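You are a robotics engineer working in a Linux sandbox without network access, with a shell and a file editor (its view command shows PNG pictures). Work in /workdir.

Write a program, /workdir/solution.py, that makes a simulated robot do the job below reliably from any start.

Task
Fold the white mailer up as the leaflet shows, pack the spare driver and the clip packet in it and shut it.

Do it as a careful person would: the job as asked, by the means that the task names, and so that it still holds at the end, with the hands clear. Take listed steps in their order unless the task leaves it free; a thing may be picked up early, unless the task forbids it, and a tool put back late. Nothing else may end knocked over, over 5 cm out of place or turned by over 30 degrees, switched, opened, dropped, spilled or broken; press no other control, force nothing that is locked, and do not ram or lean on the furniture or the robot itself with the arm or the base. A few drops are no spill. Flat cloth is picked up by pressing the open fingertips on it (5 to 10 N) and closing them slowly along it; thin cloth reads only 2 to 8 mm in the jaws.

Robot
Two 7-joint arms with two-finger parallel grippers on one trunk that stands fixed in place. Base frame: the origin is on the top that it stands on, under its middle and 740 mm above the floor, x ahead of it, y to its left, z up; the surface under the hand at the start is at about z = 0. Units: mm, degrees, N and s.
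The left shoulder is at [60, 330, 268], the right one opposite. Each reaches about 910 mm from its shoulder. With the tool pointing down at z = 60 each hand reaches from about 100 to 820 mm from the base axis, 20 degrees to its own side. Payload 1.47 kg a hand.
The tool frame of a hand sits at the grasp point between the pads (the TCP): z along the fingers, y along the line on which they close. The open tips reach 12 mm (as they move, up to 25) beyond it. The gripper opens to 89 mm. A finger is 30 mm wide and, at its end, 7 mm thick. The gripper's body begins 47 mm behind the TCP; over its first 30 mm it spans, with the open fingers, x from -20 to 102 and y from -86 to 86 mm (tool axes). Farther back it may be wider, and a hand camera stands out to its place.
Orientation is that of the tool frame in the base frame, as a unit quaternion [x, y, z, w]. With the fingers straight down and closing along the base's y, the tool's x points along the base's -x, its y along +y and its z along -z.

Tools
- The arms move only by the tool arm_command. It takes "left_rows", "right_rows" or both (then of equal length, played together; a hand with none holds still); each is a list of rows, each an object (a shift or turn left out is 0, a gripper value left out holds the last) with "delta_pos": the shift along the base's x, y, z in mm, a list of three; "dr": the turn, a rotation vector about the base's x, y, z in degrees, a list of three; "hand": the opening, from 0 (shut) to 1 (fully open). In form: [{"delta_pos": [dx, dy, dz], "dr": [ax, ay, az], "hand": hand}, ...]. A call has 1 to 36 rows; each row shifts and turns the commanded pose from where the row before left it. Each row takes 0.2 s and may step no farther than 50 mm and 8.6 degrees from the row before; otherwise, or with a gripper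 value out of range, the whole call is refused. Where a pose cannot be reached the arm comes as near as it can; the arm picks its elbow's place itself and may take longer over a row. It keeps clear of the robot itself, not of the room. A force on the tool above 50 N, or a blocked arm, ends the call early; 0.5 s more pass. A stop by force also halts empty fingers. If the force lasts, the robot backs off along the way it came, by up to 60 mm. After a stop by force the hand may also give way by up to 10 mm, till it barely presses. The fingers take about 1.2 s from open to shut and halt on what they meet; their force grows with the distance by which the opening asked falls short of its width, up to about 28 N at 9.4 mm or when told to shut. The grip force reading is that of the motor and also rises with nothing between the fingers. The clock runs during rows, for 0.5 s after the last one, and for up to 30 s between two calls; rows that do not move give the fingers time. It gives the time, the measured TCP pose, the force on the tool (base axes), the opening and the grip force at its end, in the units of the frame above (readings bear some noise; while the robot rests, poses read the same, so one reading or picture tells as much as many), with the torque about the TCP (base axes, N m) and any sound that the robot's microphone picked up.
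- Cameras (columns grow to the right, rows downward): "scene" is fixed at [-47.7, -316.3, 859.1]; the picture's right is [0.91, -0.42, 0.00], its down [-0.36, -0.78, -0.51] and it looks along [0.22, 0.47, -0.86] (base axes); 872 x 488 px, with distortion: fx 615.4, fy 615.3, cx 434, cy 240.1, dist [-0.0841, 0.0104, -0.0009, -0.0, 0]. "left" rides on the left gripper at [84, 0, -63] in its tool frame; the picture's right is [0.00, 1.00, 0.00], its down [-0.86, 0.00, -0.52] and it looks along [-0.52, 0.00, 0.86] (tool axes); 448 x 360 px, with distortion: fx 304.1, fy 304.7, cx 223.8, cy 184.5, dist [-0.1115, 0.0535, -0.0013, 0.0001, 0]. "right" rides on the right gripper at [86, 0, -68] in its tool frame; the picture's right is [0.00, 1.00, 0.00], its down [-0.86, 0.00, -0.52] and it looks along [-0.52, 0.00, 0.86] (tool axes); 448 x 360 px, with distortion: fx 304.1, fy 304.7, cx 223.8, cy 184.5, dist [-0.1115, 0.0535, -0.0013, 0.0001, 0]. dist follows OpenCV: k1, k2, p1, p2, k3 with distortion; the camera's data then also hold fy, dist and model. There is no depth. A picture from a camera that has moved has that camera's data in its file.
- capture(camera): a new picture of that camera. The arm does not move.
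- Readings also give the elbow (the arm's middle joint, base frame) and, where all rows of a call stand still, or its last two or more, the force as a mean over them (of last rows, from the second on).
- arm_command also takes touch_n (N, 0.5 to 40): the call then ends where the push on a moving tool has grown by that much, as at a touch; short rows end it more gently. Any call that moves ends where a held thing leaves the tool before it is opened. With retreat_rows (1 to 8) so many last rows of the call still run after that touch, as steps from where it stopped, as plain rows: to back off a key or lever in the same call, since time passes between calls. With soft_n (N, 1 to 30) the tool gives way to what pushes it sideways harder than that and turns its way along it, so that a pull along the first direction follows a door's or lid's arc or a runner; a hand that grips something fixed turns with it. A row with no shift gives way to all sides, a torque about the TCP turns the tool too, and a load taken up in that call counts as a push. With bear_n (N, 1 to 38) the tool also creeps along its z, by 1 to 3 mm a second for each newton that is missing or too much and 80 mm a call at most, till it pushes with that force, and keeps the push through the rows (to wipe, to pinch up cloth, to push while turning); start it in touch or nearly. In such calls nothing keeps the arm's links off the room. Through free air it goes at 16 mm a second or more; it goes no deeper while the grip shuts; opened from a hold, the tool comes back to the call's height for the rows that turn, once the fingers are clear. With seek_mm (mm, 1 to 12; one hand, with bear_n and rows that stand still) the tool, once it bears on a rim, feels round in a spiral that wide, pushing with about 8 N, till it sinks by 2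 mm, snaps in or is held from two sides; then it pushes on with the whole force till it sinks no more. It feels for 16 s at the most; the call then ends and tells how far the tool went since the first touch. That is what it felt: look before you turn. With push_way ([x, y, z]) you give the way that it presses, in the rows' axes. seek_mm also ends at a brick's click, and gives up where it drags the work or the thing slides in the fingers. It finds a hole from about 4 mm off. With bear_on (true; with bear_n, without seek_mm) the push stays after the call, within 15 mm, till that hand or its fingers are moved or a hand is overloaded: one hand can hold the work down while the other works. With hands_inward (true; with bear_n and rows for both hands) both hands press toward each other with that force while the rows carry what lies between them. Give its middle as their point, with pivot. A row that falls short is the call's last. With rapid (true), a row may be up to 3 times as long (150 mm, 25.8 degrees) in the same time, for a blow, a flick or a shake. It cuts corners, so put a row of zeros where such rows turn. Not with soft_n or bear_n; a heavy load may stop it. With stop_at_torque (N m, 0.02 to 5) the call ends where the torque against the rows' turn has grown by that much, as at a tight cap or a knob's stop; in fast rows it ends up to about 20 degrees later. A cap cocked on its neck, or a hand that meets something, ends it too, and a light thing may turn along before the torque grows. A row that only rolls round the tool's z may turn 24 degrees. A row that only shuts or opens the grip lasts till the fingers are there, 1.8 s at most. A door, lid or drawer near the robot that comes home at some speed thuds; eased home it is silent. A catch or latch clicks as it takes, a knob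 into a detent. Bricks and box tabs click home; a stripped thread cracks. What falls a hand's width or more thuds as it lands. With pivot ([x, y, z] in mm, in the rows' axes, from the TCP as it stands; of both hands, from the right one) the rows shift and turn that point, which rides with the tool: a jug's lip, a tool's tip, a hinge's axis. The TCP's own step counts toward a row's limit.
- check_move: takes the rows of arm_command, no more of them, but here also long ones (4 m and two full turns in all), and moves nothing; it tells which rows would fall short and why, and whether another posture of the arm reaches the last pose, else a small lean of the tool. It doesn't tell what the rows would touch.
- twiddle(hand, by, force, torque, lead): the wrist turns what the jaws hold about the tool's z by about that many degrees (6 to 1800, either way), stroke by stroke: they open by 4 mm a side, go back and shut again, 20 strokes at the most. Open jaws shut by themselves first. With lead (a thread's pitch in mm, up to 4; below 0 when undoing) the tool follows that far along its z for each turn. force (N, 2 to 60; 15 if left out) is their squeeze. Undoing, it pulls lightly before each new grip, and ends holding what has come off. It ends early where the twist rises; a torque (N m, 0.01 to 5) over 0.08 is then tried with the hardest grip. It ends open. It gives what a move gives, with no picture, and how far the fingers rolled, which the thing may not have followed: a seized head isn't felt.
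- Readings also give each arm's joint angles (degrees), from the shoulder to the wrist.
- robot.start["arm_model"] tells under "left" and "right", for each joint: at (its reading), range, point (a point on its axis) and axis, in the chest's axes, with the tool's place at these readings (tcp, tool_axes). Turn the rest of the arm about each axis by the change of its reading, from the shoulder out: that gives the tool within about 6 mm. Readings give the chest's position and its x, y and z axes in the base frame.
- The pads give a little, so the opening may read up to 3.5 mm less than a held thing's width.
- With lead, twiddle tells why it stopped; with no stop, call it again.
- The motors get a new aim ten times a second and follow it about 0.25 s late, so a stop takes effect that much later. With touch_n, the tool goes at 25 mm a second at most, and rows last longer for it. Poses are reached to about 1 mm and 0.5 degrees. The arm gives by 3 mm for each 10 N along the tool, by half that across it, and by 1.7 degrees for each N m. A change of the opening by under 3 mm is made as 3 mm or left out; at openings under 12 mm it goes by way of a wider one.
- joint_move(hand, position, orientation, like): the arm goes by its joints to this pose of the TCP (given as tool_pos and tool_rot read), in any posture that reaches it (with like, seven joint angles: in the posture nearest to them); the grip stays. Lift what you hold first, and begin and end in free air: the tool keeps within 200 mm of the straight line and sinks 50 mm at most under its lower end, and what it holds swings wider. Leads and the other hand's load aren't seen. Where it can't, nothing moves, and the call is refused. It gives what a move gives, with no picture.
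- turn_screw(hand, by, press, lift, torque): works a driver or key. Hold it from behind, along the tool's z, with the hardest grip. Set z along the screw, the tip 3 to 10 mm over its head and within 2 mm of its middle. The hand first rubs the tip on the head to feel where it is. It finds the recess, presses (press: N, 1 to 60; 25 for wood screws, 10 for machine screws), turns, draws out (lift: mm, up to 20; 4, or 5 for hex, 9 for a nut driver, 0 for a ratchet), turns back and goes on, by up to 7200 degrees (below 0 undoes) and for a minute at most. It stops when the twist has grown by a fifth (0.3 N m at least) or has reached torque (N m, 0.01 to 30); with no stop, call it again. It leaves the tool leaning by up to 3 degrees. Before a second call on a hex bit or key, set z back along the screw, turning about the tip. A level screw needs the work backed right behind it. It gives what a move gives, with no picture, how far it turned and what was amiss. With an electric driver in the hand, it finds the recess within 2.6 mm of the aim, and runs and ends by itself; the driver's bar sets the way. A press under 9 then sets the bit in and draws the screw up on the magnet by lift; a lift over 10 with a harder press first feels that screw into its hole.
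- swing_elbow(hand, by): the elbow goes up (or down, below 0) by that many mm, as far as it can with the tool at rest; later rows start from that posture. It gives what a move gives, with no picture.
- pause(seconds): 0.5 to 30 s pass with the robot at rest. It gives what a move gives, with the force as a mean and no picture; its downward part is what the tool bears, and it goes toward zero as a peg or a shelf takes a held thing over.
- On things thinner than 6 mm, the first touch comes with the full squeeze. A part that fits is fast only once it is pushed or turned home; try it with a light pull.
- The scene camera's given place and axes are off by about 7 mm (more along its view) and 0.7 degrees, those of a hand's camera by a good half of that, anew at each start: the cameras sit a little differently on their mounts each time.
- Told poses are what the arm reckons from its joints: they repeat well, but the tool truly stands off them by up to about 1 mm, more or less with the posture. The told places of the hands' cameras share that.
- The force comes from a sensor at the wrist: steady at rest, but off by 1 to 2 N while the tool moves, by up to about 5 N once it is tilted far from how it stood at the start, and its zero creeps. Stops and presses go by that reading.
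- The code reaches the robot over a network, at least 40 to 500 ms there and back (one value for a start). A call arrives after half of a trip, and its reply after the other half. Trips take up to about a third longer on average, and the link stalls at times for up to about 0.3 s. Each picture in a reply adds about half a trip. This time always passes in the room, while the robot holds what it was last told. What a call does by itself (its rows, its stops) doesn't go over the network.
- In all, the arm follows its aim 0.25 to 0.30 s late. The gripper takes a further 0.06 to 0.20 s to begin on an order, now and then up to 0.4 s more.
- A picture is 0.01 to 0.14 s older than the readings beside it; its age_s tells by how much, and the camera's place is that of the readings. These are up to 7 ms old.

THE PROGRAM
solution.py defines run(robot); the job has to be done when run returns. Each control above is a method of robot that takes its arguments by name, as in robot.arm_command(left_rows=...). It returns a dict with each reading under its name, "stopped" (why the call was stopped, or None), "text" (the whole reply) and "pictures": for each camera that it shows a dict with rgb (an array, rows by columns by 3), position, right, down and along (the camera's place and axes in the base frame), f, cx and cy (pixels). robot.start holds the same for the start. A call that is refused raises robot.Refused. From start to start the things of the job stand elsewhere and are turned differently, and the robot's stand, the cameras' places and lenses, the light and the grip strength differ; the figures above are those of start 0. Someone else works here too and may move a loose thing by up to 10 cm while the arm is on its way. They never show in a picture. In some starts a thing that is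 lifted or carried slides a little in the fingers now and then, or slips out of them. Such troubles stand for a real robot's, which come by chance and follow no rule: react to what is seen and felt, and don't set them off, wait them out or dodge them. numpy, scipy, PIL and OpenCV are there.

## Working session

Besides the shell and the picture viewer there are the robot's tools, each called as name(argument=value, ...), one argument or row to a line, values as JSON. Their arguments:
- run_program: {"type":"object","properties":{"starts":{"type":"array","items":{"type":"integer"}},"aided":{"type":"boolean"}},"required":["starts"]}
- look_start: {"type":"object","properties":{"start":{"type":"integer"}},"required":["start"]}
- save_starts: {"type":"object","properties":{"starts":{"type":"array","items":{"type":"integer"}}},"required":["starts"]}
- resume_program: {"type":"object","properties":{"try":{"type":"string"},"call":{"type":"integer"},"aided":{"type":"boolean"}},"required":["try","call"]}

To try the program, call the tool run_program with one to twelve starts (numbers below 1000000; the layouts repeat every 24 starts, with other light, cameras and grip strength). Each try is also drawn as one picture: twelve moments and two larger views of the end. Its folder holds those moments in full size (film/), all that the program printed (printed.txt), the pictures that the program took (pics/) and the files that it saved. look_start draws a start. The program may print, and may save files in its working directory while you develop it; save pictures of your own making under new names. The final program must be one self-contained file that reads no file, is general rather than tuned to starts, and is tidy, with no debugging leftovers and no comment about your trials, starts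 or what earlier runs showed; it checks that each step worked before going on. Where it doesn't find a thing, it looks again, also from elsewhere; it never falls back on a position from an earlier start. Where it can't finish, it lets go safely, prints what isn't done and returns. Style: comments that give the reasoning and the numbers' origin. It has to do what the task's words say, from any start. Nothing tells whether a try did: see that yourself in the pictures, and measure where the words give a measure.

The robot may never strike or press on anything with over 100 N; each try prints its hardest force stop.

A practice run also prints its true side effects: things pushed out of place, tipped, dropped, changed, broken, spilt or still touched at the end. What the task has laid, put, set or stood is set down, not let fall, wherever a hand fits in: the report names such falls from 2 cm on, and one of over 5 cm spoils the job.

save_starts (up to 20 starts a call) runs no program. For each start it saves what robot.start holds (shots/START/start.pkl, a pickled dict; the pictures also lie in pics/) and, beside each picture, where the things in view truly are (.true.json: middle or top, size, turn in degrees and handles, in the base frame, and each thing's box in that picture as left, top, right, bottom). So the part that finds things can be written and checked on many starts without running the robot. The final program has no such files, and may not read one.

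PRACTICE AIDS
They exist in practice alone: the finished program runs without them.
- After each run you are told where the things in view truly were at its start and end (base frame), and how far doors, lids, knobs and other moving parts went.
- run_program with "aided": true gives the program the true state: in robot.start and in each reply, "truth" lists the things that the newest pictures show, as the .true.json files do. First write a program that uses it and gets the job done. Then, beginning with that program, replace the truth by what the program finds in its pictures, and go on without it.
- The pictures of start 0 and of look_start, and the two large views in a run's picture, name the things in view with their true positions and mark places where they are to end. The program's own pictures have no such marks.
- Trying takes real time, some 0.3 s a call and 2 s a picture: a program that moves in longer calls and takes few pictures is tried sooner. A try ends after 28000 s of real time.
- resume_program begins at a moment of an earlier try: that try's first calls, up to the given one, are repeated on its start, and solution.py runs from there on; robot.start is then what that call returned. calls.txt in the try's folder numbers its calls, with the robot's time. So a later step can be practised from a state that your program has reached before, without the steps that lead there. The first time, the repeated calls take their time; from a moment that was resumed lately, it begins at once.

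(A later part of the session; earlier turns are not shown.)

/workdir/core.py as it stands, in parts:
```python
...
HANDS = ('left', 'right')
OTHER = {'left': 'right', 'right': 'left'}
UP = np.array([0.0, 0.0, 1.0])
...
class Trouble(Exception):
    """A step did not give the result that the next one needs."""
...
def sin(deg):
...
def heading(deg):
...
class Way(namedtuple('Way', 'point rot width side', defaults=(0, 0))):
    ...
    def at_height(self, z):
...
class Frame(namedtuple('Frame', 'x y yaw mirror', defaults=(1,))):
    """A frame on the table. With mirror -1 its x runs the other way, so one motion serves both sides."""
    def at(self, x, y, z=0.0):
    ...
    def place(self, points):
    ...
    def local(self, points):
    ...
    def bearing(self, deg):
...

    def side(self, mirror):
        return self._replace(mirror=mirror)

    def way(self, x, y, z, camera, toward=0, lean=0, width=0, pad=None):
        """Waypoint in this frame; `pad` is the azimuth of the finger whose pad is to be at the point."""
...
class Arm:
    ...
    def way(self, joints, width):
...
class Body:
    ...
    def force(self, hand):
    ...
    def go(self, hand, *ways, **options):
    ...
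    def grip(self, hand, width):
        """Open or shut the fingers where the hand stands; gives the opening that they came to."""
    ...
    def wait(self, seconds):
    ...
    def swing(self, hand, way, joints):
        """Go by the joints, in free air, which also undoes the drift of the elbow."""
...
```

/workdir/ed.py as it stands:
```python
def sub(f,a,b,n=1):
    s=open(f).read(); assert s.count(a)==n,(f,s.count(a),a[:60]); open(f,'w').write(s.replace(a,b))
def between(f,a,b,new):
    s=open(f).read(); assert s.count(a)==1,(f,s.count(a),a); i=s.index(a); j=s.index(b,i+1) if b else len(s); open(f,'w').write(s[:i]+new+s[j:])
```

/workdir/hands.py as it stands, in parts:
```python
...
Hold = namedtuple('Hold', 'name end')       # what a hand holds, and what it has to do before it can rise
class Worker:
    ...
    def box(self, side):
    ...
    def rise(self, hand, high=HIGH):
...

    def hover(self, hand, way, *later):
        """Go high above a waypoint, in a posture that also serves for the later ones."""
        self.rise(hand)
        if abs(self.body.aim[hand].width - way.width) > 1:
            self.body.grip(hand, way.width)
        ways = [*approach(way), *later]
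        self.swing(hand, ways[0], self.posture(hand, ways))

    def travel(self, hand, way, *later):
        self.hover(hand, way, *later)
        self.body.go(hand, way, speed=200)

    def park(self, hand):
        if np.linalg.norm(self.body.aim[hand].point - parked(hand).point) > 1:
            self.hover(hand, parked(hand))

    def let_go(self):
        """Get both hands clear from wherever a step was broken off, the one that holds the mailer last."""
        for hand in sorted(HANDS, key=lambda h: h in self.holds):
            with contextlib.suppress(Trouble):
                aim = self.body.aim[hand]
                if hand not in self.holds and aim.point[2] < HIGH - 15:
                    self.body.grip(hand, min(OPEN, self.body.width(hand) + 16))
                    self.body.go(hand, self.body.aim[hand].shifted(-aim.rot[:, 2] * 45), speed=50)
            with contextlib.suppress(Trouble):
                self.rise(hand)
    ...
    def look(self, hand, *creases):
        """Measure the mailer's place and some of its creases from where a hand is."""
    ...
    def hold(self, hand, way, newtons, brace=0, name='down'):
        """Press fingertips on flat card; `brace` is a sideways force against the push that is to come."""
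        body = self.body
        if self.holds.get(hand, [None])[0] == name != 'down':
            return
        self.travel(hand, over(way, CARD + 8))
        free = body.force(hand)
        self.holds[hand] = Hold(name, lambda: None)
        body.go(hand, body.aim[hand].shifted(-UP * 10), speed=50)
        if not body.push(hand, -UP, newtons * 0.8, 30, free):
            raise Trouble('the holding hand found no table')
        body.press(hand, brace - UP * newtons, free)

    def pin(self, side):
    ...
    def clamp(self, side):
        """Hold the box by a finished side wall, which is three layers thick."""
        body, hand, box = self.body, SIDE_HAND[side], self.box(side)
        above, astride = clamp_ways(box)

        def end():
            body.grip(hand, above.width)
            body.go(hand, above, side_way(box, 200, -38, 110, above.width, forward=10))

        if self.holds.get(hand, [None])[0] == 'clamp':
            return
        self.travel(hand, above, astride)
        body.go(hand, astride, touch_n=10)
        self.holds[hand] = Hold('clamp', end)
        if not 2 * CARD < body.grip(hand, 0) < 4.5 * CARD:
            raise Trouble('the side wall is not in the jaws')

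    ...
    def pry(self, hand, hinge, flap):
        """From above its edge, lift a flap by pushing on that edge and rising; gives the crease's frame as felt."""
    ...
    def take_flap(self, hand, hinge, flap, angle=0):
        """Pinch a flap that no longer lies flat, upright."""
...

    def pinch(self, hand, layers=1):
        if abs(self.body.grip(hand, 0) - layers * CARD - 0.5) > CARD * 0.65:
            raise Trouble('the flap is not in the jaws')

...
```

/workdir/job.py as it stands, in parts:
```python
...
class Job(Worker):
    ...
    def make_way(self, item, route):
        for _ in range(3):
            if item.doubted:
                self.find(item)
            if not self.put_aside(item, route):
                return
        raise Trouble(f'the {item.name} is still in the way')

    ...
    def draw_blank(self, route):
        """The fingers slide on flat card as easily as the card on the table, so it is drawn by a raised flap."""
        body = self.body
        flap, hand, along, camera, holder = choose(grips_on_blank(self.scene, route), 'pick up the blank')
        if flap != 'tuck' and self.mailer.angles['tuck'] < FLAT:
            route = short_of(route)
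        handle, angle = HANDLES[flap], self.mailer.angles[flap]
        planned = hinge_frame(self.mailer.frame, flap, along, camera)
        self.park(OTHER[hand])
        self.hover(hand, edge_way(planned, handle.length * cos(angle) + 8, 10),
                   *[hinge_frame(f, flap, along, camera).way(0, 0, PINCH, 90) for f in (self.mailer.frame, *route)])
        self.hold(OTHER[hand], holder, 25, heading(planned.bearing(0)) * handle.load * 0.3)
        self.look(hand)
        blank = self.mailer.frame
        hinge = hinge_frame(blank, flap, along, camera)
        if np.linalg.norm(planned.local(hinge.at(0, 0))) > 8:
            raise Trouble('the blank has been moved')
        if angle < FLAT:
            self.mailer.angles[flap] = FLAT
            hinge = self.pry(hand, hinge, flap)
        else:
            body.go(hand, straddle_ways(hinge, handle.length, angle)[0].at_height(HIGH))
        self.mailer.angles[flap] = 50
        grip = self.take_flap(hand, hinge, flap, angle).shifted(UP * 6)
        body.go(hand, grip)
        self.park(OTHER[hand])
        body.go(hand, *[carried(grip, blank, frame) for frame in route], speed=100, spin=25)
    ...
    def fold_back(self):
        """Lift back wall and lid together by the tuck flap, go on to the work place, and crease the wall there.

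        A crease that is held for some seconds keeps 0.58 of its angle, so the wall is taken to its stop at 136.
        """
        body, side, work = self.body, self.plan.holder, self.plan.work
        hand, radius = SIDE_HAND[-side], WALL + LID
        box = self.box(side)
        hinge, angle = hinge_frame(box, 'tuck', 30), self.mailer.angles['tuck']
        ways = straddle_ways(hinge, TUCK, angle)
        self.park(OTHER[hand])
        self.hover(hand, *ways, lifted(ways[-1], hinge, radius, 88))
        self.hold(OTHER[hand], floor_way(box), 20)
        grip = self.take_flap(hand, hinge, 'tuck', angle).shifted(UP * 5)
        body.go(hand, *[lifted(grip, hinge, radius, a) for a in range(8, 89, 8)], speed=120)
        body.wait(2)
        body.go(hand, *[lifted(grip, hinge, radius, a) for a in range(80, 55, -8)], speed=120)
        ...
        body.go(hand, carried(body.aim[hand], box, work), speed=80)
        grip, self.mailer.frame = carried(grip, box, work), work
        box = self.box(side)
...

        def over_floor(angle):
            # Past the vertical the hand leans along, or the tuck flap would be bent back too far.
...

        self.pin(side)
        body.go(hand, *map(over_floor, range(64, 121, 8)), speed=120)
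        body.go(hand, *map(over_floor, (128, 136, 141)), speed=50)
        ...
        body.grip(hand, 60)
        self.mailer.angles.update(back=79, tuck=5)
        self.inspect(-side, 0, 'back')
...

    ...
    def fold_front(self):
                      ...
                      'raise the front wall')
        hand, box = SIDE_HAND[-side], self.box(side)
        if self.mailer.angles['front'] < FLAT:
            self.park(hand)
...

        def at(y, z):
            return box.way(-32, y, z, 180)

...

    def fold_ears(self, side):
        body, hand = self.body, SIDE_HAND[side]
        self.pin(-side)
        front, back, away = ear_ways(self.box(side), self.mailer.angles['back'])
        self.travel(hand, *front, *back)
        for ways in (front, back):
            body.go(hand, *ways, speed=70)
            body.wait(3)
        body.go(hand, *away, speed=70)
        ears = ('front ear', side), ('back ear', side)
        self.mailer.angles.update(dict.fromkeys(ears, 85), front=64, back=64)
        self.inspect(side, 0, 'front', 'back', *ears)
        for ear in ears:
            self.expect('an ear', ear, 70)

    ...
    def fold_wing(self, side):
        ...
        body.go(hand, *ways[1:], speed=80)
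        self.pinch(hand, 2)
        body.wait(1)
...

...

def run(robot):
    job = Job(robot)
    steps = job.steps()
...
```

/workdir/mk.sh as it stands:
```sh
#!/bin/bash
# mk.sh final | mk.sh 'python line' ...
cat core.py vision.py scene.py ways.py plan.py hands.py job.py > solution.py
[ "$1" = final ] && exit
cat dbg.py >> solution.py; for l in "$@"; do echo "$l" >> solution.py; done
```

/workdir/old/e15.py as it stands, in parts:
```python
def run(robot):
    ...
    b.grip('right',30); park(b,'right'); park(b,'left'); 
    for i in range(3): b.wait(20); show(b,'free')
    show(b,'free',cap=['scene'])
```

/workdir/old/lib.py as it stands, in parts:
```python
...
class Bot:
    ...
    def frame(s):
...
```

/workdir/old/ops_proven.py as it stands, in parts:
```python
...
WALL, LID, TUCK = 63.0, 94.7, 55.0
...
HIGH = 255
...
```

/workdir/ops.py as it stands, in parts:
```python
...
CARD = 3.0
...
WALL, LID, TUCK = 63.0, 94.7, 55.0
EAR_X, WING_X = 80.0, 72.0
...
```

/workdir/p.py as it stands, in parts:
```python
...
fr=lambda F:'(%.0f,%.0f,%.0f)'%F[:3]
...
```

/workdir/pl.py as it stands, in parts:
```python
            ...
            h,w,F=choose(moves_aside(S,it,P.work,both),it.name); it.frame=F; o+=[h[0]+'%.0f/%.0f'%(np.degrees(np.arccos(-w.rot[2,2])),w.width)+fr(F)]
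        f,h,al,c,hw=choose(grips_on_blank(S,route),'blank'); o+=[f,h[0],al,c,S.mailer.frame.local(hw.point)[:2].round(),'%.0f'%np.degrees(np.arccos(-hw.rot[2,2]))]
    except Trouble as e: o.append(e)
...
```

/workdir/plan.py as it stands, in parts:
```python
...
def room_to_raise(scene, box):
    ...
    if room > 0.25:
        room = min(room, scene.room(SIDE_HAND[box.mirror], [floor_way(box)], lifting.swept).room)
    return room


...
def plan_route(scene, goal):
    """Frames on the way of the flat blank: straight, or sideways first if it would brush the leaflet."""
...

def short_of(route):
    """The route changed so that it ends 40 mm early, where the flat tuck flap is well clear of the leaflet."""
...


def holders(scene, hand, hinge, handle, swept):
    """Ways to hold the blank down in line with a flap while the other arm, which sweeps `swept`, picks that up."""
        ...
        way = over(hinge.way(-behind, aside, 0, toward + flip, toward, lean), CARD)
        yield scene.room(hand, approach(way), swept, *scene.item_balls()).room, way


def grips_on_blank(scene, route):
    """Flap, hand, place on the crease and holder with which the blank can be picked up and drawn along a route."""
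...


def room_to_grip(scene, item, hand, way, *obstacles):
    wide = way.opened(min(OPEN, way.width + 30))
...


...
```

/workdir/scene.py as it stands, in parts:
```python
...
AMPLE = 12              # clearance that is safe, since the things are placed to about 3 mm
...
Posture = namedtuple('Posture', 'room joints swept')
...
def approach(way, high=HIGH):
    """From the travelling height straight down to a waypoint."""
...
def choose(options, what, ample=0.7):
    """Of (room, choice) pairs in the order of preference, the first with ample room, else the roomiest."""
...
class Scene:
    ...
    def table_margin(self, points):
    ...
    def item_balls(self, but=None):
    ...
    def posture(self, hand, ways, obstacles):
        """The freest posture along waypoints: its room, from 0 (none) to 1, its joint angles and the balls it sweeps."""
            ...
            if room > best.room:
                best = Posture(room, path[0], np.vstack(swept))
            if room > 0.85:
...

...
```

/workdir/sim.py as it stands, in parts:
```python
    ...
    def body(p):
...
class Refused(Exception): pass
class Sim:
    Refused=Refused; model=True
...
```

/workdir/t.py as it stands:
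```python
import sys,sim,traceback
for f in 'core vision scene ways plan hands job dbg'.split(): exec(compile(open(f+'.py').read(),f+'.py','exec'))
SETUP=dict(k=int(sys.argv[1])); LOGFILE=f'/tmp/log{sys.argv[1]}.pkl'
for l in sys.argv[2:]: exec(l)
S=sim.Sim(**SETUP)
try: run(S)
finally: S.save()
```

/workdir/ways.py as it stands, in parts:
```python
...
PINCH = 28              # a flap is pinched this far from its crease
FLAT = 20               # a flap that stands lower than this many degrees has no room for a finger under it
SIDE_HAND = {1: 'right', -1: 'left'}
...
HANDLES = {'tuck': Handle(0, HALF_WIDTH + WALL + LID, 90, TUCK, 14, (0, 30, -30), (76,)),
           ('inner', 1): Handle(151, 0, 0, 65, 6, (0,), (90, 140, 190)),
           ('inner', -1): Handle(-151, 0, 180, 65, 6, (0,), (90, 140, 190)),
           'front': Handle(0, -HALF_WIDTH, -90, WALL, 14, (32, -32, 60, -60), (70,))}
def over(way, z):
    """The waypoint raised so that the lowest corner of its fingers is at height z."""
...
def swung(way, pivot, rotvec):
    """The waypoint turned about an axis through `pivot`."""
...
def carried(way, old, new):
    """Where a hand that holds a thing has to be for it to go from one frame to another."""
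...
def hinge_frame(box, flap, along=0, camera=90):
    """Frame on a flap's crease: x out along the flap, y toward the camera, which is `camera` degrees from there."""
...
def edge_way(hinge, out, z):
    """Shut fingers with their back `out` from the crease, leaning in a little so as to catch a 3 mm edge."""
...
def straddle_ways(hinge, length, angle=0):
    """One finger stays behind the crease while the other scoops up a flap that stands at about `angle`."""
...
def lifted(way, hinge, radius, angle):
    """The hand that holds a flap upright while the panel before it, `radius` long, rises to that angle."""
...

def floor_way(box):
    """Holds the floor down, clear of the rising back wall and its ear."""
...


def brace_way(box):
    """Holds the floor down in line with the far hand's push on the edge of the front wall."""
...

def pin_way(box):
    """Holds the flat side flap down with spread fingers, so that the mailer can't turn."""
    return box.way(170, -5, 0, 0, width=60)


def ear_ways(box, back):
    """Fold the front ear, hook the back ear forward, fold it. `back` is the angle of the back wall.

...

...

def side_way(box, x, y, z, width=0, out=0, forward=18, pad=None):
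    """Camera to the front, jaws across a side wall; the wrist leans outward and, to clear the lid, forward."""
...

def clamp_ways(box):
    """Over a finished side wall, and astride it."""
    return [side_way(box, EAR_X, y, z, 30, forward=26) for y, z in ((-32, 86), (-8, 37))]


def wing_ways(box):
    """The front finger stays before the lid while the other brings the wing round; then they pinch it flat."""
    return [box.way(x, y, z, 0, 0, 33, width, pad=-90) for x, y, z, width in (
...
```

```bash
cd /workdir && export OMP_NUM_THREADS=1 OPENBLAS_NUM_THREADS=1 && python3 - <<'E'
from ed import *
sub('scene.py','best = Posture(room, path[0], np.vstack(swept))','best = Posture(room, path[0], swept)')
sub('plan.py','[floor_way(box)], lifting.swept)','[floor_way(box)], *lifting.swept)')
sub('plan.py','approach(way), swept, *scene.item_balls())','approach(way), *swept, *scene.item_balls())')
between('plan.py','def grips_on_blank','def room_to_grip','''def drawing_ways(mailer, flap, hinge, route):
    """The main poses of the hand that picks up a flap and draws the blank along a route."""
    length, angle = HANDLES[flap].length, mailer.angles[flap]
    ways = straddle_ways(hinge, length, angle)[1:]
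    if angle < FLAT:
        ways[:-1] = edge_way(hinge, length + 8, 0), ways[0]
    return ways + [carried(ways[-1], mailer.frame, frame) for frame in route]


def grips_on_blank(scene, route):
    """Flap, hand, frame on the crease and holder with which the blank can be picked up and drawn along a route."""
    for flap, handle in HANDLES.items():
        for along, hand, camera in itertools.product(handle.offsets, HANDS, (90, -90)):
            hinge = hinge_frame(scene.mailer.frame, flap, along, camera)
            first, *later = drawing_ways(scene.mailer, flap, hinge, route)
            room, _, swept = scene.room(hand, approach(first) + later, scene.idle[OTHER[hand]], *scene.item_balls())
            if room > 0.25 and scene.table_margin(first.point) > 5:
                for holding, holder in holders(scene, OTHER[hand], hinge, handle, swept[:-len(route)]):
                    yield min(room, holding), (flap, hand, hinge, holder)
                    if holding >= room:
                        break


''')
between('hands.py','    def hover(','    def park(','''    def hover(self, hand, way, *later):
        """Go high above a waypoint, in a posture that also serves for the later ones."""
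        self.rise(hand)
        if self.body.aim[hand].width > way.width + 1:
            self.body.grip(hand, way.width)
        ways = [*approach(way), *later]
        self.swing(hand, ways[0], self.posture(hand, ways))
        if self.body.aim[hand].width < way.width - 1:
            self.body.grip(hand, way.width)

    def travel(self, hand, way, *later):
        self.hover(hand, way, *later)
        self.body.go(hand, way, speed=200)

    def sighted(self, hand, *ways):
        """Go above waypoints at the mailer and look; gives them for where the mailer is now."""
        while True:
            self.hover(hand, *ways)
            before, point = self.mailer.frame, ways[0].point
            self.look(hand)
            ways = [carried(way, before, self.mailer.frame) for way in ways]
            if np.linalg.norm(ways[0].point - point) < AMPLE:
                return ways

''')
sub('hands.py','''        self.travel(hand, over(way, CARD + 8))
''','''        body.go(hand, *self.sighted(hand, over(way, CARD + 8)), speed=200)
''')
between('hands.py','        body, hand, box = self.body, SIDE_HAND[side], self.box(side)\n        above','        self.holds[hand] = Hold(\'clamp\'','''        body, hand = self.body, SIDE_HAND[side]
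        if self.holds.get(hand, [None])[0] == 'clamp':
            return
        above, astride, away = self.sighted(hand, *clamp_ways(self.box(side)))

        def end():
            body.grip(hand, above.width)
            body.go(hand, above, away)

        body.go(hand, above, speed=200)
        body.go(hand, astride, touch_n=10)
''')
between('ways.py','def clamp_ways','def wing_ways','''def clamp_ways(box):
    """Over a finished side wall, astride it, and out from under the other hand."""
    return [side_way(box, x, y, z, 30, forward=lean) for x, y, z, lean in (
        (EAR_X, -32, 86, 26), (EAR_X, -8, 37, 26), (200, -38, 110, 10))]


''')
between('ways.py','def pin_way','def ear_ways','''def pin_way(box):
    """Holds the flat side flap down with spread fingers, so that the mailer can't turn; it leans off the wing."""
    return box.way(160, -3, 0, 0, 0, 14, 64)


''')
between('job.py','        flap, hand, along, camera, holder = choose','        if angle < FLAT:\n            self.mailer.angles[flap] = FLAT','''        flap, hand, planned, holder = choose(grips_on_blank(self.scene, route), 'pick up the blank')
        handle, angle, before = HANDLES[flap], self.mailer.angles[flap], self.mailer.frame
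        self.park(OTHER[hand])
        self.hover(hand, *drawing_ways(self.mailer, flap, planned, route))
        self.hold(OTHER[hand], holder, 25, heading(planned.bearing(0)) * handle.load * 0.3, watcher=hand)
        blank = self.mailer.frame
        hinge = planned.moved(before, blank)
        if flap != 'tuck' and self.mailer.angles['tuck'] < FLAT:
            route = short_of(route)
''')
sub('core.py','''    def side(self, mirror):''','''    def moved(self, old, new):
        """This frame, fixed to a thing that has gone from one frame to another."""
        return Frame(*new.place(old.local(self.at(0, 0)))[:2], self.yaw + new.yaw - old.yaw, self.mirror)

    def side(self, mirror):''')
E
grep -n -A14 "def hold" hands.py
```

```text
123:    def hold(self, hand, way, newtons, brace=0, name='down'):
124-        """Press fingertips on flat card; `brace` is a sideways force against the push that is to come."""
125-        body = self.body
126-        if self.holds.get(hand, [None])[0] == name != 'down':
127-            return
128-        body.go(hand, *self.sighted(hand, over(way, CARD + 8)), speed=200)
129-        free = body.force(hand)
130-        self.holds[hand] = Hold(name, lambda: None)
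131-        body.go(hand, body.aim[hand].shifted(-UP * 10), speed=50)
132-        if not body.push(hand, -UP, newtons * 0.8, 30, free):
133-            raise Trouble('the holding hand found no table')
134-        body.press(hand, brace - UP * newtons, free)
135-
136-    def pin(self, side):
137-        self.hold(SIDE_HAND[side], pin_way(self.box(side)), 30, name='pin')
```

```bash
cd /workdir && export OMP_NUM_THREADS=1 OPENBLAS_NUM_THREADS=1 && python3 - <<'E'
from ed import *
sub('hands.py','''        while True:
            self.hover(hand, *ways)''','''        for _ in range(3):
            self.hover(hand, *ways)''')
sub('hands.py','''                return ways

''','''                return ways
        raise Trouble('the mailer does not keep its place')

''')
between('hands.py','    def hold(','        free = body.force(hand)\n        self.holds','''    def holding(self, hand, name):
        return hand in self.holds and self.holds[hand].name == name

    def hold(self, hand, way, newtons, brace=0, name='down'):
        """From above, press fingertips on flat card; `brace` is a sideways force against the push that is to come."""
        body = self.body
        body.go(hand, over(way, CARD + 8), speed=200)
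''')
sub('hands.py','''        self.hold(SIDE_HAND[side], pin_way(self.box(side)), 30, name='pin')''','''        hand = SIDE_HAND[side]
        if not self.holding(hand, 'pin'):
            self.hold(hand, *self.sighted(hand, pin_way(self.box(side))), 30, name='pin')''')
sub('hands.py',"if self.holds.get(hand, [None])[0] == 'clamp':","if self.holding(hand, 'clamp'):")
sub('job.py','''        self.hold(OTHER[hand], holder, 25, heading(planned.bearing(0)) * handle.load * 0.3, watcher=hand)
        blank = self.mailer.frame
        hinge = planned.moved(before, blank)
''','''        self.hover(OTHER[hand], holder)
        self.hold(OTHER[hand], holder, 25, heading(planned.bearing(0)) * handle.load * 0.3)
        self.look(hand)
        blank = self.mailer.frame
        hinge = planned.moved(before, blank)
        if np.linalg.norm(planned.local(hinge.at(0, 0))) > AMPLE:
            raise Trouble('the blank has been moved')
''')
between('job.py',"        box = self.box(side)\n        hinge, angle = hinge_frame(box, 'tuck', 30), self","        grip = self.take_flap(hand, hinge, 'tuck', angle)",'''        hinge, angle = hinge_frame(self.box(side), 'tuck', 30), self.mailer.angles['tuck']
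        ways = straddle_ways(hinge, TUCK, angle)
        self.park(OTHER[hand])
        self.hover(hand, *ways, lifted(ways[-1], hinge, radius, 88))
        self.hold(OTHER[hand], *self.sighted(OTHER[hand], floor_way(self.box(side))), 20)
        box = self.box(side)
        hinge = hinge_frame(box, 'tuck', 30)
''')
between('job.py',"        grip, self.mailer.frame = carried(grip, box, work), work","        def over_floor",'''        self.mailer.frame = work
        self.mailer.angles.update(back=56, tuck=34)
        self.pin(side)
        grip, box = carried(grip, box, self.mailer.frame), self.box(side)
        hinge = hinge_frame(box, 'tuck', 30)

''')
sub('job.py','''        self.pin(side)
        body.go(hand, *map(over_floor, range(64''','''        body.go(hand, *map(over_floor, range(64''')
between('job.py',"        hand, box = SIDE_HAND[-side], self.box(side)\n        if self.mailer.angles['front']","        def at(y, z):",'''        hand = SIDE_HAND[-side]
        if self.mailer.angles['front'] < FLAT:
            self.park(hand)
            self.hold(OTHER[hand], *self.sighted(OTHER[hand], brace_way(self.box(side))), 28,
                      heading(self.box(side).bearing(-90)) * 6)
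            hinge = hinge_frame(self.box(side), 'front', -32, -90)
            self.hover(hand, edge_way(hinge, WALL + 8, 10))
            self.pry(hand, hinge, 'front')
            self.mailer.angles['front'] = 27
        self.pin(side)
        box = self.box(side)

''')
E
cat > all.sh <<'E'
#!/bin/bash
# all.sh "layouts" args...
export OMP_NUM_THREADS=1 OPENBLAS_NUM_THREADS=1; L=$1; shift
echo $L | tr ' ' '\n' | xargs -P2 -I{} sh -c "python3 t.py {} $* > /tmp/o{} 2>&1"
E
chmod +x all.sh; ./all.sh "0 7" TRUE_TRACK=True ATTEMPTS=1; cat /tmp/o0 /tmp/o7 | grep -v '^ *$' | cut -c1-200
```

```text
0 #24 15s (70 152 -85) plan [295   0 -90] [145. -50. -90.] -1 -1
1 #94 89s (136 -49 -90) tf=54
       L.finger~t:4 L.finger~tf:17 R.finger~l:27 !arms=2
2 #130 142s (280 2 -90) bw=62 tf=49
       L.finger~b:33 L.finger~liw:29 R.finger~tf:6 !right limit=5
Could not fold up the back wall: the back wall stands at only 62 degrees.
Not done: fold up the back wall, fold up the front wall, fold in the first ears, fold in the other ears, roll the first side wall in, roll the other side wall in, pack the spare driver, pack the clip 
end #135 147s (280 2 -90) 31
0 #23 14s (99 -165 -111) plan [305   0 -90] [155.   0. -90.] -1 1
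1 #65 57s (99 -165 -111)
Could not draw the blank out: the left arm has no free way.
Not done: draw the blank out, fold up the back wall, fold up the front wall, fold in the first ears, fold in the other ears, roll the first side wall in, roll the other side wall in, pack the spare dr
end #70 63s (99 -165 -111) 26
```

```bash
cd /workdir && python3 lg.py m0 110:127 | cut -c1-150; sed -n 87,118p sim.py | cut -c1-260; sed -n 37,53p sim.py | grep -o "<option[^>]*>\|<default>.*</default>"
```

```text
110 fold_back L(-129 -9 160)f(0 0 0)w0 R(31 140 164)f(0 0 0)w2 bw=54 tf=35 wm=133 -48 0 -90 0 sd=300 419 11 -180 0 cp=440 -221 8 -90 0 l=486 128 133 -
111 L(-79 -163 160)f(0 0 0)w-0 R(32 145 164)f(0 0 0)w3 bw=52 tf=37 wm=287 2 1 -90 0 
112 hover/rise R(32 147 164)f(0 0 0)w2 wm=285 2 2 -90 1 
113 swing/swing R(32 148 164)f(0 0 0)w2 
114 hover/grip R(32 149 164)f(0 0 0)w2 bw=51 tf=39 wm=283 2 1 -90 1 
115 picture
116 swing/swing R(31 150 164)f(0 0 0)w2 
117 picture
118 pin/hold L(-160 -1 15)f(0 0 0)w64 R(31 152 164)f(0 0 0)w2 tf=41 wm=280 1 1 -90 0 
119 L(-159 -1 7)f(0 0 6)w64 R(32 152 164)f(0 0 0)w2 bw=49 
120 hold/push L(-159 -1 6)f(0 0 23)w64 R(32 152 164)f(0 0 0)w3 
121 hold/press L(-159 -1 6)f(0 0 29)w64 R(32 152 164)f(0 0 0)w3 
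122 fold_back L(-159 -1 6)f(0 0 29)w64 R(31 -35 173)f(-1 -2 9)w11 bw=103 l=3 tf=47 
123 L(-159 -1 6)f(0 0 29)w64 R(31 -86 132)f(-1 -2 4)w7 bw=120 tf=59 
124 fold_back/wait L(-159 -1 6)f(0 0 29)w64 R(31 -86 132)f(0 -1 1)w-0 bw=118 tf=68 
125 fold_back L(-159 -1 6)f(0 0 29)w64 R(31 78 189)f(0 0 1)w0 bw=66 l=0 tf=63 
126 fold_back/grip L(-159 -1 6)f(0 0 29)w64 R(31 78 192)f(0 0 0)w60 bw=62 tf=49 
127 hover/rise L(-159 -1 6)f(0 0 29)w64 
    def tick(s):
        m,d=s.m,s.d; a=np.degrees(d.qpos[s.hq]); s.peak=np.maximum(s.peak,a)
        s.rest=np.maximum(s.rest,np.where(a>10,.46*a,-99)); s.rest+=np.maximum(0,np.where(a>10,.61*a,-99)-s.rest)*.02/2.5; s.rest=np.minimum(s.rest,a+48)
        M=s.hw*np.interp(s.peak,[20,45],[1.1e-3,.8e-3]); k=M/np.radians(20+.54*np.maximum(s.peak,20))
        s.br=np.clip(s.br,a-2.06,a+2.06); ref=np.radians(s.rest-10+5*s.br)/6; k=k*6; fr=0
        for n,sg in(('right',1),('left',-1)):
            i=[s.hn.index(n+x) for x in(' outer wall',' wall top',' inner wall')]
            if abs(a[i[0]]-90)<12 and a[i[1]]+a[i[2]]>177.5 and a[i[1]]>80: s.latched.add(n)
            if n in s.latched:
                k[i]=2; ref[i]=np.pi/2; k[:2]=3; ref[:2]=np.radians([88.3,89.8])
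                for e in(' back ear',' front ear'): g=m.geom(n+e); g.contype=g.conaffinity=0; j=s.hn.index(n+e); k[j]=1; ref[j]=np.pi/2
                g=m.geom(n+' inner wall tab'); g.contype=g.conaffinity=0; m.dof_damping[s.hd[i+[0,1]]]=.03
        cl=[h for h in HANDS if s.cmd[h][2]<=0 and s.width(h)<16 and 50<s.pose(h)[0][2]<70 and s.latched and abs(s.pose(h)[1][2,2])<.97]
        if cl and not d.eq_active[0]: m.eq_data[0,3:10]=d.qpos[:7]
        d.eq_active[0]=bool(cl)
        for h in HANDS:
            g=s.fg[h]; m.geom_priority[g]=h in cl; m.geom_condim[g]=1 if h in cl else 3
        m.jnt_stiffness[s.hj]=k; m.qpos_spring[s.hq]=ref; m.dof_frictionloss[s.hd]=fr
        mujoco.mj_step(m,d,10); F={}
        for g,adr in zip(d.contact.geom,d.contact.efc_address):
            n=s.gn[g[0]],s.gn[g[1]]
            if adr<0 or (n[0]=='table' and '.' not in n[1]): continue
            n='~'.join(sorted(x[0].upper()+x[x.index('.'):].rstrip('-1') if '.' in x else ab(x) for x in n)); F[n]=F.get(n,0)+d.efc_force[adr]
        for n,f in F.items(): s.touch[n]=max(s.touch.get(n,0),f)
    def run(s,t,old=None):
        N=round(t/.02); tw={h:turn_between(old[h][1],s.cmd[h][1]) for h in HANDS} if old else 0
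        for i in range(1,N+1):
            for h in HANDS:
                p,R,w=s.cmd[h]
                if old: p=old[h][0]+(p-old[h][0])*i/N; R=turn(tw[h]*i/N)@old[h][1]
                s.drive(h,p,R,w)
            s.tick()
<option timestep=".002" cone="elliptic" impratio="30" integrator="implicitfast">
<default><geom friction=".48" solref=".005 1" solimp=".99 .999 .001"/></default>
```

```bash
cd /workdir && export OMP_NUM_THREADS=1 OPENBLAS_NUM_THREADS=1 && python3 - <<'E'
from ed import *
sub('sim.py','impratio="30"','impratio="30" noslip_iterations="4"')
between('plan.py','def short_of','def holders','''def short_routes(route):
    """The route and its first parts, ending up to 40 mm nearer, where the flat tuck flap is clear of the leaflet."""
    step = -heading(route[-1].yaw + 90) * 40 / len(route)
    nearer = [Frame(*(frame[:3] + step * (index + 1))) for index, frame in enumerate(route)]
    return nearer, nearer[:-1], nearer[:-2], nearer[:-3]


''')
between('plan.py','def grips_on_blank','def room_to_grip','''def grips_on_blank(scene, whole_route):
    """Flap, hand, frame on the crease, holder and route with which the blank can be picked up and drawn."""
    mailer = scene.mailer
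    for flap, handle in HANDLES.items():
        routes = [whole_route] if flap == 'tuck' or mailer.angles['tuck'] >= FLAT else short_routes(whole_route)
        for route, along, side, camera in itertools.product(routes, handle.offsets, SIDE_HAND, (90, -90)):
            hand, hinge = SIDE_HAND[side], hinge_frame(mailer.frame, flap, along, camera)
            first, *later = drawing_ways(mailer, flap, hinge, route)
            crossed = side * sin(hinge.bearing(0)) > 0.25       # the flap points to the holding hand's side
            if crossed or scene.table_margin(first.point) < 5:
                continue
            room, _, swept = scene.room(hand, approach(first) + later, scene.idle[OTHER[hand]], *scene.item_balls())
            if room > 0.25:
                for holding, holder in holders(scene, OTHER[hand], hinge, handle, swept[:-len(route)]):
                    yield min(room, holding), (flap, hand, hinge, holder, route)
                    if holding >= room:
                        break


''')
sub('job.py','flap, hand, planned, holder = choose','flap, hand, planned, holder, route = choose')
sub('job.py','''        if flap != 'tuck' and self.mailer.angles['tuck'] < FLAT:
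            route = short_of(route)
''','')
between('pl.py',"        f,h,al,c,hw=choose","    except","""        for i in range(3):
            f,h,hg,hw,rt=choose(grips_on_blank(S,plan_route(S,P.staging)),'blank'); L=S.mailer.frame.local; o+=['|',f,h[0],L(hg.at(0,0))[:1].round(),hg.mirror,L(hw.point)[:2].round(),'%.0f'%np.degrees(np.arccos(-hw.rot[2,2]))]; S.mailer.frame=rt[-1]
            if f=='tuck': break
            o.append(fr(rt[-1])); S.mailer.angles[f]=50
""")
sub('dbg.py',"def run(robot):\n    try","def print(*a, _p=print): _p(*(a[:1] if a[0] == 'Not done:' else a))\n\n\ndef run(robot):\n    try")
E
(timeout 550 python3 pl.py 0 1 2 3 4 5 6 7 8 9 10 11 > /tmp/a &  timeout 550 python3 pl.py 12 13 14 15 16 18 19 20 21 22 23 >/tmp/b; wait); cat /tmp/a /tmp/b
```

```text
0 (295,0,-90) (145,-50,-90) -1 l28/74(300,420,0) l14/42(460,-180,135) | tuck l [0.] 1 [ 40. 131.] 22 [0.46, 0.84, 0.98, 0.95, 0.77] 4
1 (305,0,-90) (155,0,-90) -1 l14/36(320,300,0) stay | tuck l [0.] -1 [-20. 131.] 32 [0.53, 0.73, 1.0, 0.88] 3
2 (305,0,-90) (155,0,-90) 1 stay l14/62(460,-220,0) | tuck l [-0.] 1 [ 40. 131.] 22 [0.53, 0.73, 0.94, 1.0] 4
3 (305,0,-90) (155,0,-90) 1 r14/36(460,160,0) r28/62(200,-540,135) | tuck r [-0.] 1 [-40. 131.] 22 [0.53, 0.73, 1.0, 1.0, 0.95] 3
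4 (305,0,-90) (155,0,-90) 1 stay l14/42(460,-200,0) | tuck r [-0.] 1 [-20. 131.] 32 [0.53, 0.73, 0.92, 0.81] 2
5 (305,0,-90) (155,0,-90) 1 stay r28/42(320,-300,0) | tuck l [-0.] 1 [ 20. 131.] 22 [0.53, 0.73, 0.87, 0.72] 3
6 (305,0,-90) (155,0,-90) 1 stay r14/42(460,-140,90) | tuck l [30.] 1 [ 70. 131.] 22 [0.53, 0.73, 1.0, 1.0] 4
7 (305,0,-90) (155,0,-90) -1 r14/36(460,160,0) stay | ('inner', -1) l [-151.] -1 [-11.  -0.] 22 (107,-82,-100) | tuck r [-0.] 1 [-20. 131.] 22 [0.53, 0.73, 1.0, 0.72, 0.73] 4
8 (305,0,-90) (155,0,-90) -1 l14/36(320,300,0) stay | tuck l [0.] -1 [ 20. 131.] 32 [0.53, 0.73, 1.0, 0.83] 2
9 (295,0,-90) (145,-50,-90) -1 l28/36(280,460,135) l14/42(460,-160,225) | tuck r [0.] 1 [ 20. 131.] 22 [0.46, 0.84, 1.0, 0.81, 0.77] 4
10 (305,0,-90) (155,0,-90) 1 l28/36(280,460,135) l14/42(460,-220,90) | tuck r [0.] 1 [-40. 131.] 22 [0.53, 0.73, 0.72, 0.9, 0.74] 3
11 (305,0,-90) (155,0,-90) 1 l28/36(320,300,90) r28/42(160,-560,0) | tuck r [-0.] 1 [-40. 131.] 22 [0.53, 0.73, 0.58, 0.9, 0.77] 4
12 (305,0,-90) (155,0,-90) 1 stay l14/42(460,-220,90) | tuck r [0.] 1 [ 20. 131.] 32 [0.53, 0.73, 1.0, 0.78] 2
13 (305,0,-90) (155,0,-90) -1 r14/36(460,180,180) stay | tuck r [30.] 1 [-10. 131.] 22 [0.53, 0.73, 1.0, 0.86] 4
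14 (295,-200,-50) (203,-277,-50) -1 l28/74(200,540,90) l14/42(460,0,225) | tuck r [-30.] 1 [ 10. 131.] 32 [0.37, 1.0, 0.95, 0.72, 0.88] 23
15 (305,0,-90) (155,-50,-90) -1 stay l14/42(480,-160,0) | tuck l [30.] 1 [ 50. 131.] 32 [0.53, 0.85, 1.0, 0.74] 3
16 (305,0,-90) (155,0,-90) -1 stay stay | tuck l [-30.] 1 [-10. 131.] 32 [0.53, 0.73, 0.78] 1
18 (295,-200,-50) (203,-277,-50) -1 l28/36(200,540,0) l14/42(480,-20,225) | tuck r [0.] 1 [ 20. 131.] 32 [0.37, 1.0, 1.0, 0.77, 0.82] 14
19 (305,0,-90) (155,0,-90) 1 stay l14/42(480,-120,225) | tuck l [0.] 1 [ 40. 131.] 22 [0.53, 0.73, 0.71, 0.91] 2
20 (305,0,-90) (155,50,-90) 1 l14/36(320,300,0) stay | ('inner', -1) l [-151.] -1 [-61.   0.] 32 (84,-57,-104) | tuck r [-0.] 1 [-20. 131.] 22 [0.53, 0.85, 1.0, 0.64, 0.78] 5
21 (305,0,-90) (155,0,-90) 1 stay l14/42(460,-160,45) | ('inner', 1) r [151.] 1 [11. -0.] 22 (95,59,-72) | tuck l [0.] 1 [ 20. 131.] 22 [0.53, 0.73, 0.97, 0.78, 0.77] 3
22 (305,0,-90) (155,0,-90) -1 stay l14/42(460,-140,45) | tuck r [-0.] 1 [ 20. 131.] 32 [0.53, 0.73, 0.86, 0.85] 2
23 (305,0,-90) (155,0,-90) -1 l14/36(320,300,0) stay | tuck r [0.] 1 [-40. 131.] 22 [0.53, 0.73, 0.74, 0.77] 1
```

```bash
cd /workdir && ./all.sh "0 7" TRUE_TRACK=True ATTEMPTS=1; cat /tmp/o0 /tmp/o7 | grep -v '^ *$' | cut -c1-200
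```

```text
0 #24 15s (70 152 -85) plan [295   0 -90] [145. -50. -90.] -1 -1
1 #80 68s (69 151 -84) tf=31
       L.finger~t:4 L.finger~tf:19 R.finger~l:26
Could not draw the blank out: the flap slid off the finger.
Not done:
end #89 79s (69 151 -84) 20
0 #23 14s (99 -165 -111) plan [305   0 -90] [155.   0. -90.] -1 1
1 #129 135s (146 -1 -90) liw=46 lwt=7 tf=54
       L.finger~l:26 L.finger~liwt:11 L.finger~t:4 R.finger~b:24 R.finger~t:4 R.finger~tf:17 !right pole=13 !arms=9 !right leaflet=8
2 #163 186s (295 4 -89 t1) bw=81 lbe=-5 liw=8 low=-4 lwt=-5 rbe=-5 tf=8
       L.finger~b:35 L.finger~liw:30 L.pad~b:3 lbe~low:2 rbe~row:2 !right limit=5
3 #201 233s (296 4 -89 t1) bw=75 fw=84 low=-6 rfe=-5
       L.body~R.knuckle:0.7 L.body~l:1.1 L.finger~b:28 L.finger~liw:30 R.finger~fw:17 R.finger~t:4 R.rib~fw:5 lfe~low:0.7 rfe~row:3 !arms=6
4 #214 266s (296 5 -89 t1) bw=64 fw=72 rbe=88 rfe=86 rlw=-4
       L.finger~liw:29 R.body~rlw:0.9 R.finger~rbe:5 R.finger~rfe:3 R.link~rfe:7 R.pad~rbe:4 R.rib~rbe:2 R.rib~rfe:2 R.slant~rfe:5
5 #235 307s (297 5 -89 t1) lbe=88 lfe=86 liw=25 llw=-4
       L.body~llw:1.0 L.finger~lbe:5 L.finger~lfe:3 L.finger~liw:29 L.knuckle~llw:0.7 L.link~lfe:3 L.pad~lbe:4 L.rib~lbe:1.7 L.rib~lfe:2 R.finger~riw:29
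6 #278 349s (291 -2 -100) bw=80 fw=90 lbe=77 lfe=79 low=-0
       L.finger~lbe:16 L.link~fw:6 R.finger~riw:52 R.finger~t:4 R.pad~riw:13 b~lbe:14 b~lfe:27 b~rbe:7 b~rfe:4 lfe~low:7 rfe~row:3 !left sing=13
Could not roll the first side wall in: the flap slid off the finger.
Not done:
end #288 360s (288 -4 -102) fw=85 lfe=76 64
```

```bash
cd /workdir && python3 - <<'E'
from ed import *
sub('sim.py','        mujoco.mj_step(m,d,10); F={}','        m.opt.noslip_iterations=4*int(a[s.hn.index("back wall")]>20 and a[s.hn.index("front wall")]<3 and a[s.hn.index("tuck flap")]>15)\n        mujoco.mj_step(m,d,10); F={}')
E
./all.sh "0 7" TRUE_TRACK=True ATTEMPTS=1; (cat /tmp/o0; tail -n +11 /tmp/o7) | grep -v '^ *$' | cut -c1-200
```

```text
0 #24 15s (70 152 -85) plan [295   0 -90] [145. -50. -90.] -1 -1
1 #94 89s (136 -48 -90) tf=54
       L.finger~t:4 L.finger~tf:19 R.finger~l:26 !arms=2
2 #128 141s (286 3 -89) bw=80 lbe=-4 rbe=-4 tf=8
       L.finger~b:36 L.finger~liw:30 L.pad~b:1.4 lbe~low:4 rbe~row:4 !right limit=5
3 #167 189s (288 3 -90) bw=75 fw=83 lfe=-3 rfe=-3
       L.finger~fw:17 L.finger~liw:18 L.finger~t:4 L.rib~fw:6 R.body~l:0.6 R.finger~b:27 R.finger~riw:29 lfe~low:3 rfe~row:3 !arms=6
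4 #180 223s (288 3 -90) bw=64 fw=71 lbe=87 lfe=85 llw=-4
       L.body~llw:0.7 L.finger~lbe:5 L.finger~lfe:3 L.knuckle~llw:0.6 L.link~lfe:4 L.pad~lbe:4 L.rib~lbe:2 L.rib~lfe:2.0 R.finger~riw:29 !left limit=6
5 #201 263s (289 3 -90) rbe=87 rfe=86 rlw=-3
       L.finger~liw:29 R.body~rlw:0.7 R.finger~rbe:4 R.finger~rfe:6 R.finger~riw:29 R.link~rfe:6 R.pad~rbe:4 R.rib~rbe:2.0 R.rib~rfe:2
6 #277 348s (293 4 -90) bw=90 fw=88 lbe=90 lfe=90 liw=90 low=90 lwt=90 l=-4
       L.body~lwt:34 L.finger~liw:50 L.finger~liwt:10 L.finger~t:4 L.rib~liw:1.2 L.slant~liwt:1.2 b~lbe:6 b~lfe:7 b~rbe:12 b~rfe:28 lbe~liw:76 lbe~liwt:1.9 lbe~low:24 lfe~liw:69 lfe~liwt:1.7 lfe~low:2
7 #329 411s (293 4 -90) rbe=90 rfe=90 riw=90 row=90 rwt=90
       R.body~rwt:34 R.finger~riw:3 R.finger~riwt:11 R.finger~t:4 R.knuckle~riwt:1.0 R.pad~row:10 R.rib~riw:0.9 R.slant~riwt:1.2 rbe~riw:36 rbe~riwt:2 rbe~row:36 rfe~riw:33 rfe~riwt:2 rfe~row:23 !righ
8 #350 432s (293 4 -90)
       b~sd:9
9 #371 454s (293 4 -90)
       b~cp:10 b~sd:0.5
10 #384 469s (293 4 -90) llw=180 tf=0
       L.finger~llw:4 L.pad~tf:7 L.rib~llw:2 b~cp:0.7 b~sd:0.7
Could not fold in the first wing: the flap is not in the jaws.
Not done:
end #395 481s (293 4 -90) llw=91 81
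```

```bash
cd /workdir && python3 - <<'E'
from ed import *
sub('job.py','self.pinch(hand, 2)','body.grip(hand, 0)')
between('hands.py','    def pinch(','            raise','''    def pinch(self, hand):
        if not CARD / 2 < self.body.grip(hand, 0) < 2 * CARD:
''')
E
./all.sh "0 14" TRUE_TRACK=True ATTEMPTS=1; (tail -n 10 /tmp/o0; cat /tmp/o14; tail -n 5 /tmp/o7) | sed 's/ [A-Za-z.]*~[^ ]*//g' | grep -v '^ *$' | cut -c1-200; ./mk.sh TRUE_TRACK=True ATTEMPTS=1
```

```text
0 #24 15s (70 152 -85) plan [295   0 -90] [145. -50. -90.] -1 -1
1 #94 89s (136 -48 -90) tf=54
       !arms=2
2 #130 142s (279 1 -90) bw=62 tf=49
       !right limit=5
Could not fold up the back wall: the back wall stands at only 62 degrees.
Not done:
end #135 147s (279 1 -90) 31
0 #23 14s (3 166 -112) plan [ 295 -200  -50] [ 203.1 -277.1  -50. ] -1 -1
1 #96 94s (195 -282 -50) tf=55
       !left pole=8
2 #109 109s (195 -282 -50) tf=90
       !arms=-19
Could not fold up the back wall: the flap is not in the jaws.
Not done:
end #119 121s (195 -282 -50) tf=55 45
2 #165 187s (287 2 -90 t1) bw=52 liw=7 low=-3 lwt=-5 tf=49
       !right limit=4
Could not fold up the back wall: the back wall stands at only 52 degrees.
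Not done:
end #170 192s (287 2 -90 t1) liw=25 34
```

```bash
cd /workdir && python3 lg.py m14 106:109 | cut -c1-120; python3 - <<'E'
from ed import *
between('job.py',"        hand, radius = SIDE_HAND[-side], WALL + LID","        self.mailer.angles.update(back=79",'''        hand, helper, angle = SIDE_HAND[-side], SIDE_HAND[side], self.mailer.angles['tuck']
        self.park(hand)
        self.hold(helper, *self.sighted(helper, floor_way(self.box(side))), 20)
        box = self.box(side)
        self.hover(hand, *straddle_ways(tuck_frame(box), TUCK, angle), raising_way(box, 88),
                   raising_way(work.side(side), 56), raising_way(work.side(side), 141))
        self.take_flap(hand, tuck_frame(box), 'tuck', angle)
        body.go(hand, *[raising_way(box, a) for a in range(8, 89, 8)], speed=120)
        body.wait(2)
        body.go(hand, *[raising_way(box, a) for a in range(80, 55, -8)], speed=120)
        del self.holds[helper]
        body.go(helper, body.aim[helper].at_height(60), box.way(130, -12, 160, 0))
        body.go(hand, raising_way(work.side(side), 56), speed=80)
        self.mailer.frame = work
        self.mailer.angles.update(back=56, tuck=34)
        self.pin(side)
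        box = self.box(side)
        body.go(hand, *[raising_way(box, a) for a in range(64, 121, 8)], speed=120)
        body.go(hand, *[raising_way(box, a) for a in (128, 136, 141)], speed=50)
        body.wait(8)
        body.go(hand, *[raising_way(box, a) for a in range(136, 79, -8)], speed=120)
        body.grip(hand, 60)
''')
sub('ways.py','def floor_way','''def tuck_frame(box):
    """On the crease of the tuck flap, for the hand that comes from the far side."""
    return hinge_frame(box, 'tuck', 30)


def raising_way(box, angle):
    """Holds the tuck flap with back wall and lid in line at that angle; past the vertical the hand leans along."""
    hinge = tuck_frame(box)
    way = lifted(hinge.way(-0.1 * max(0, angle - 90), 0, PINCH + 6, 90), hinge, WALL + LID, angle)
    return swung(way, way.point - UP * PINCH, heading(box.yaw) * max(0, angle - 104) / 2)


def floor_way''')
between('plan.py',"    hinge = hinge_frame(box, 'tuck', 30)\n","    if room > 0.25:\n        lifting",'''    ways = straddle_ways(tuck_frame(box), TUCK, 50)
    ways = [ways[0].at_height(HIGH), *ways[1:], raising_way(box, 45), raising_way(box, 88)]
''')
E
sed -n 96,111p old/ops_proven.py; grep -n "def drive" -A8 sim.py | cut -c1-220
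```

```text
106 hold/press L(-66 -11 4)f(0 0 19)w-0 tf=55 wm=195 -282 0 -50 0 sd=201 540 11 90 0 cp=460 0 8 -135 0 l=412 272 133 -77
107 fold_back/take_flap L(-66 -11 4)f(0 0 19)w-0 R(30 225 24)f(0 0 0)w55 
108 L(-66 -11 4)f(0 0 19)w-0 R(30 208 28)f(0 2 1)w20 tf=80 
109 pinch/grip L(-66 -11 4)f(1 0 19)w0 R(30 207 29)f(0 -1 1)w1 tf=90 
def raise_back(b, box, work):
    hand, helper = SIDE_HAND[-box.mirror], SIDE_HAND[box.mirror]
    hold(b, helper, box.way(66, -12, 0, 0, 20, 5), 20)
    show(b, 'hold', draw={})
    flat = b.aim[hand]
    arc = lambda a: flat.shifted((WALL + LID) * (heading(box.bearing(90)) * (cos(a) - 1) + UP * sin(a)))
    b.go(hand, *map(arc, range(8, 89, 8)), speed=120)
    show(b, 'up', draw={})
    b.wait(2)
    b.go(hand, *map(arc, range(80, 55, -8)), speed=120)
    b.go(helper, b.aim[helper].at_height(60), box.way(110, -12, 160, 0))
    show(b, 'back')
    b.go(hand, carried(b.aim[hand], box, work), speed=80)
    show(b, 'moved', draw={})
    return carried(flat, box, work)

79:    def drive(s,h,p,R,w):
80-        a=s.hadr[h]; q=np.zeros(4); mujoco.mju_mat2Quat(q,R.ravel())
81-        if w<=0: w=-7
82-        s.wm[h]+=np.clip(w-s.wm[h],-1.5,1.5); wm=s.wm[h]=max(s.wm[h],s.width(h)-9.4)
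83-        if s.width(h)<1.5 and s.d.time>0: wm=max(wm,0)
84-        t=fingertip(max(wm,0))[2]/1e3
85-        for g in(1,-1): s.m.geom(f'{h}.knuckle{g}').pos[1:]=g*(.0345-max(wm,0)*.085e-3),-.0635+.0244-t
86-        s.m.qpos_spring[a:a+11]=[*(p/1e3),*q,wm/2e3,t,wm/2e3,t]
87-    def tick(s):
```

```bash
cd /workdir && grep -h -i "pinch\|shut\|gripped" runs/0{24,28,34,36,37,38}*/printed.txt | cut -c1-170 | head -12
```

```text
(no output)
```

```bash
cd /workdir && grep -h -o "w[0-9]\.[0-9]\b" runs/0{24,28,34,36,37,38}*/printed.txt | sort | uniq -c | tr -s ' \n' ' '; head -c 700 runs/024*/printed.txt; head -c 500 runs/038*/calls.txt
```

```text
128 [#2 98s/172] box(293 1 -89) bw=125 l=4 riw=2 row=-3 tf=-26 L(-26 -52 159)f(-0.3 1.9 -0.4)w3 R(188 1 4)f(1.0 -2.0 10.6)w0
136 [#3 98s/174] box(291 1 -89) bw=132 l=4 riw=2 row=-3 tf=-30 L(-26 -70 143)f(0.2 2.8 -0.7)w3 R(188 3 4)f(0.8 -2.1 11.0)w0
141 [#4 99s/176] box(291 1 -88) bw=135 l=6 row=-2 tf=-32 L(-27 -80 133)f(1.2 3.2 -0.4)w3 R(188 -0 4)f(0.3 -2.4 10.9)w0
held [#5 120s/213] box(291 2 -88) bw=136 l=6 row=-2 tf=-32 L(-26 -80 133)f(0.9 2.8 -0.3)w3 R(189 -0 4)f(0.0 -2.5 11.0)w0
returned [#6 123s/222] box(297 2 -90) bw=79 l=2 riw=2 row=-3 tf=9 L(-25 76 190)f(-0.5 0.0 -0.7)w3 R(189 1 4)f(0.4 -1.2 10.1)w0
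opened [#8 126s/229] box(297 2 -90) bw=79 tf=5 R(189 1 4)f(0.4 -1.1 9.9)w0
hold [#181 2.7 s arm_command
2 5.5 s arm_command
3 7.1 s arm_command
4 12.1 s arm_command
5 13.4 s arm_command
6 16.2 s arm_command
7 18.0 s arm_command
8 24.0 s arm_command
9 25.3 s joint_move
10 26.4 s joint_move
11 27.5 s arm_command
12 30.9 s joint_move
13 32.7 s arm_command
14 33.5 s arm_command
15 34.2 s arm_command
16 35.0 s arm_command
17 35.8 s arm_command
18 36.8 s arm_command
19 39.8 s joint_move
20 41.8 s arm_command
21 42.8 s arm_command
22 43.6 s arm_command
23 44.3 s arm_command
24 45.3 s 
```

```bash
cd /workdir && sed -i 's/if s.width(h)<1.5 and s.d.time>0: wm=max(wm,0)/if s.width(h)<-.5 or (s.width(h)<1.5 and s.empty.get(h)): wm=max(wm,0); s.empty[h]=1\n        else: s.empty[h]=0/; s/^class Sim:/class Sim:\n    empty={}/' sim.py && ./all.sh "0 14" TRUE_TRACK=True ATTEMPTS=1; (cat /tmp/o0 /tmp/o14) | sed 's/ [A-Za-z.]*~[^ ]*//g' | grep -v '^ *$' | cut -c1-200 | tr -s ' '; ./mk.sh TRUE_TRACK=True ATTEMPTS=1
```

```text
0 #24 15s (70 152 -85) plan [295 0 -90] [145. -50. -90.] -1 -1
1 #94 89s (136 -47 -90) tf=54
 !arms=2
2 #131 143s (277 0 -90) bw=62 tf=48
Could not fold up the back wall: the back wall stands at only 62 degrees.
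Not done:
end #136 148s (277 0 -90) 34
0 #23 14s (3 166 -112) plan [ 295 -200 -50] [ 203.1 -277.1 -50. ] -1 -1
1 #96 94s (195 -282 -50) tf=55
 !left pole=8
2 #105 103s (195 -282 -50)
 !arms=8
Could not fold up the back wall: a pose is out of reach.
Not done:
end #111 110s (195 -282 -50) 47
```

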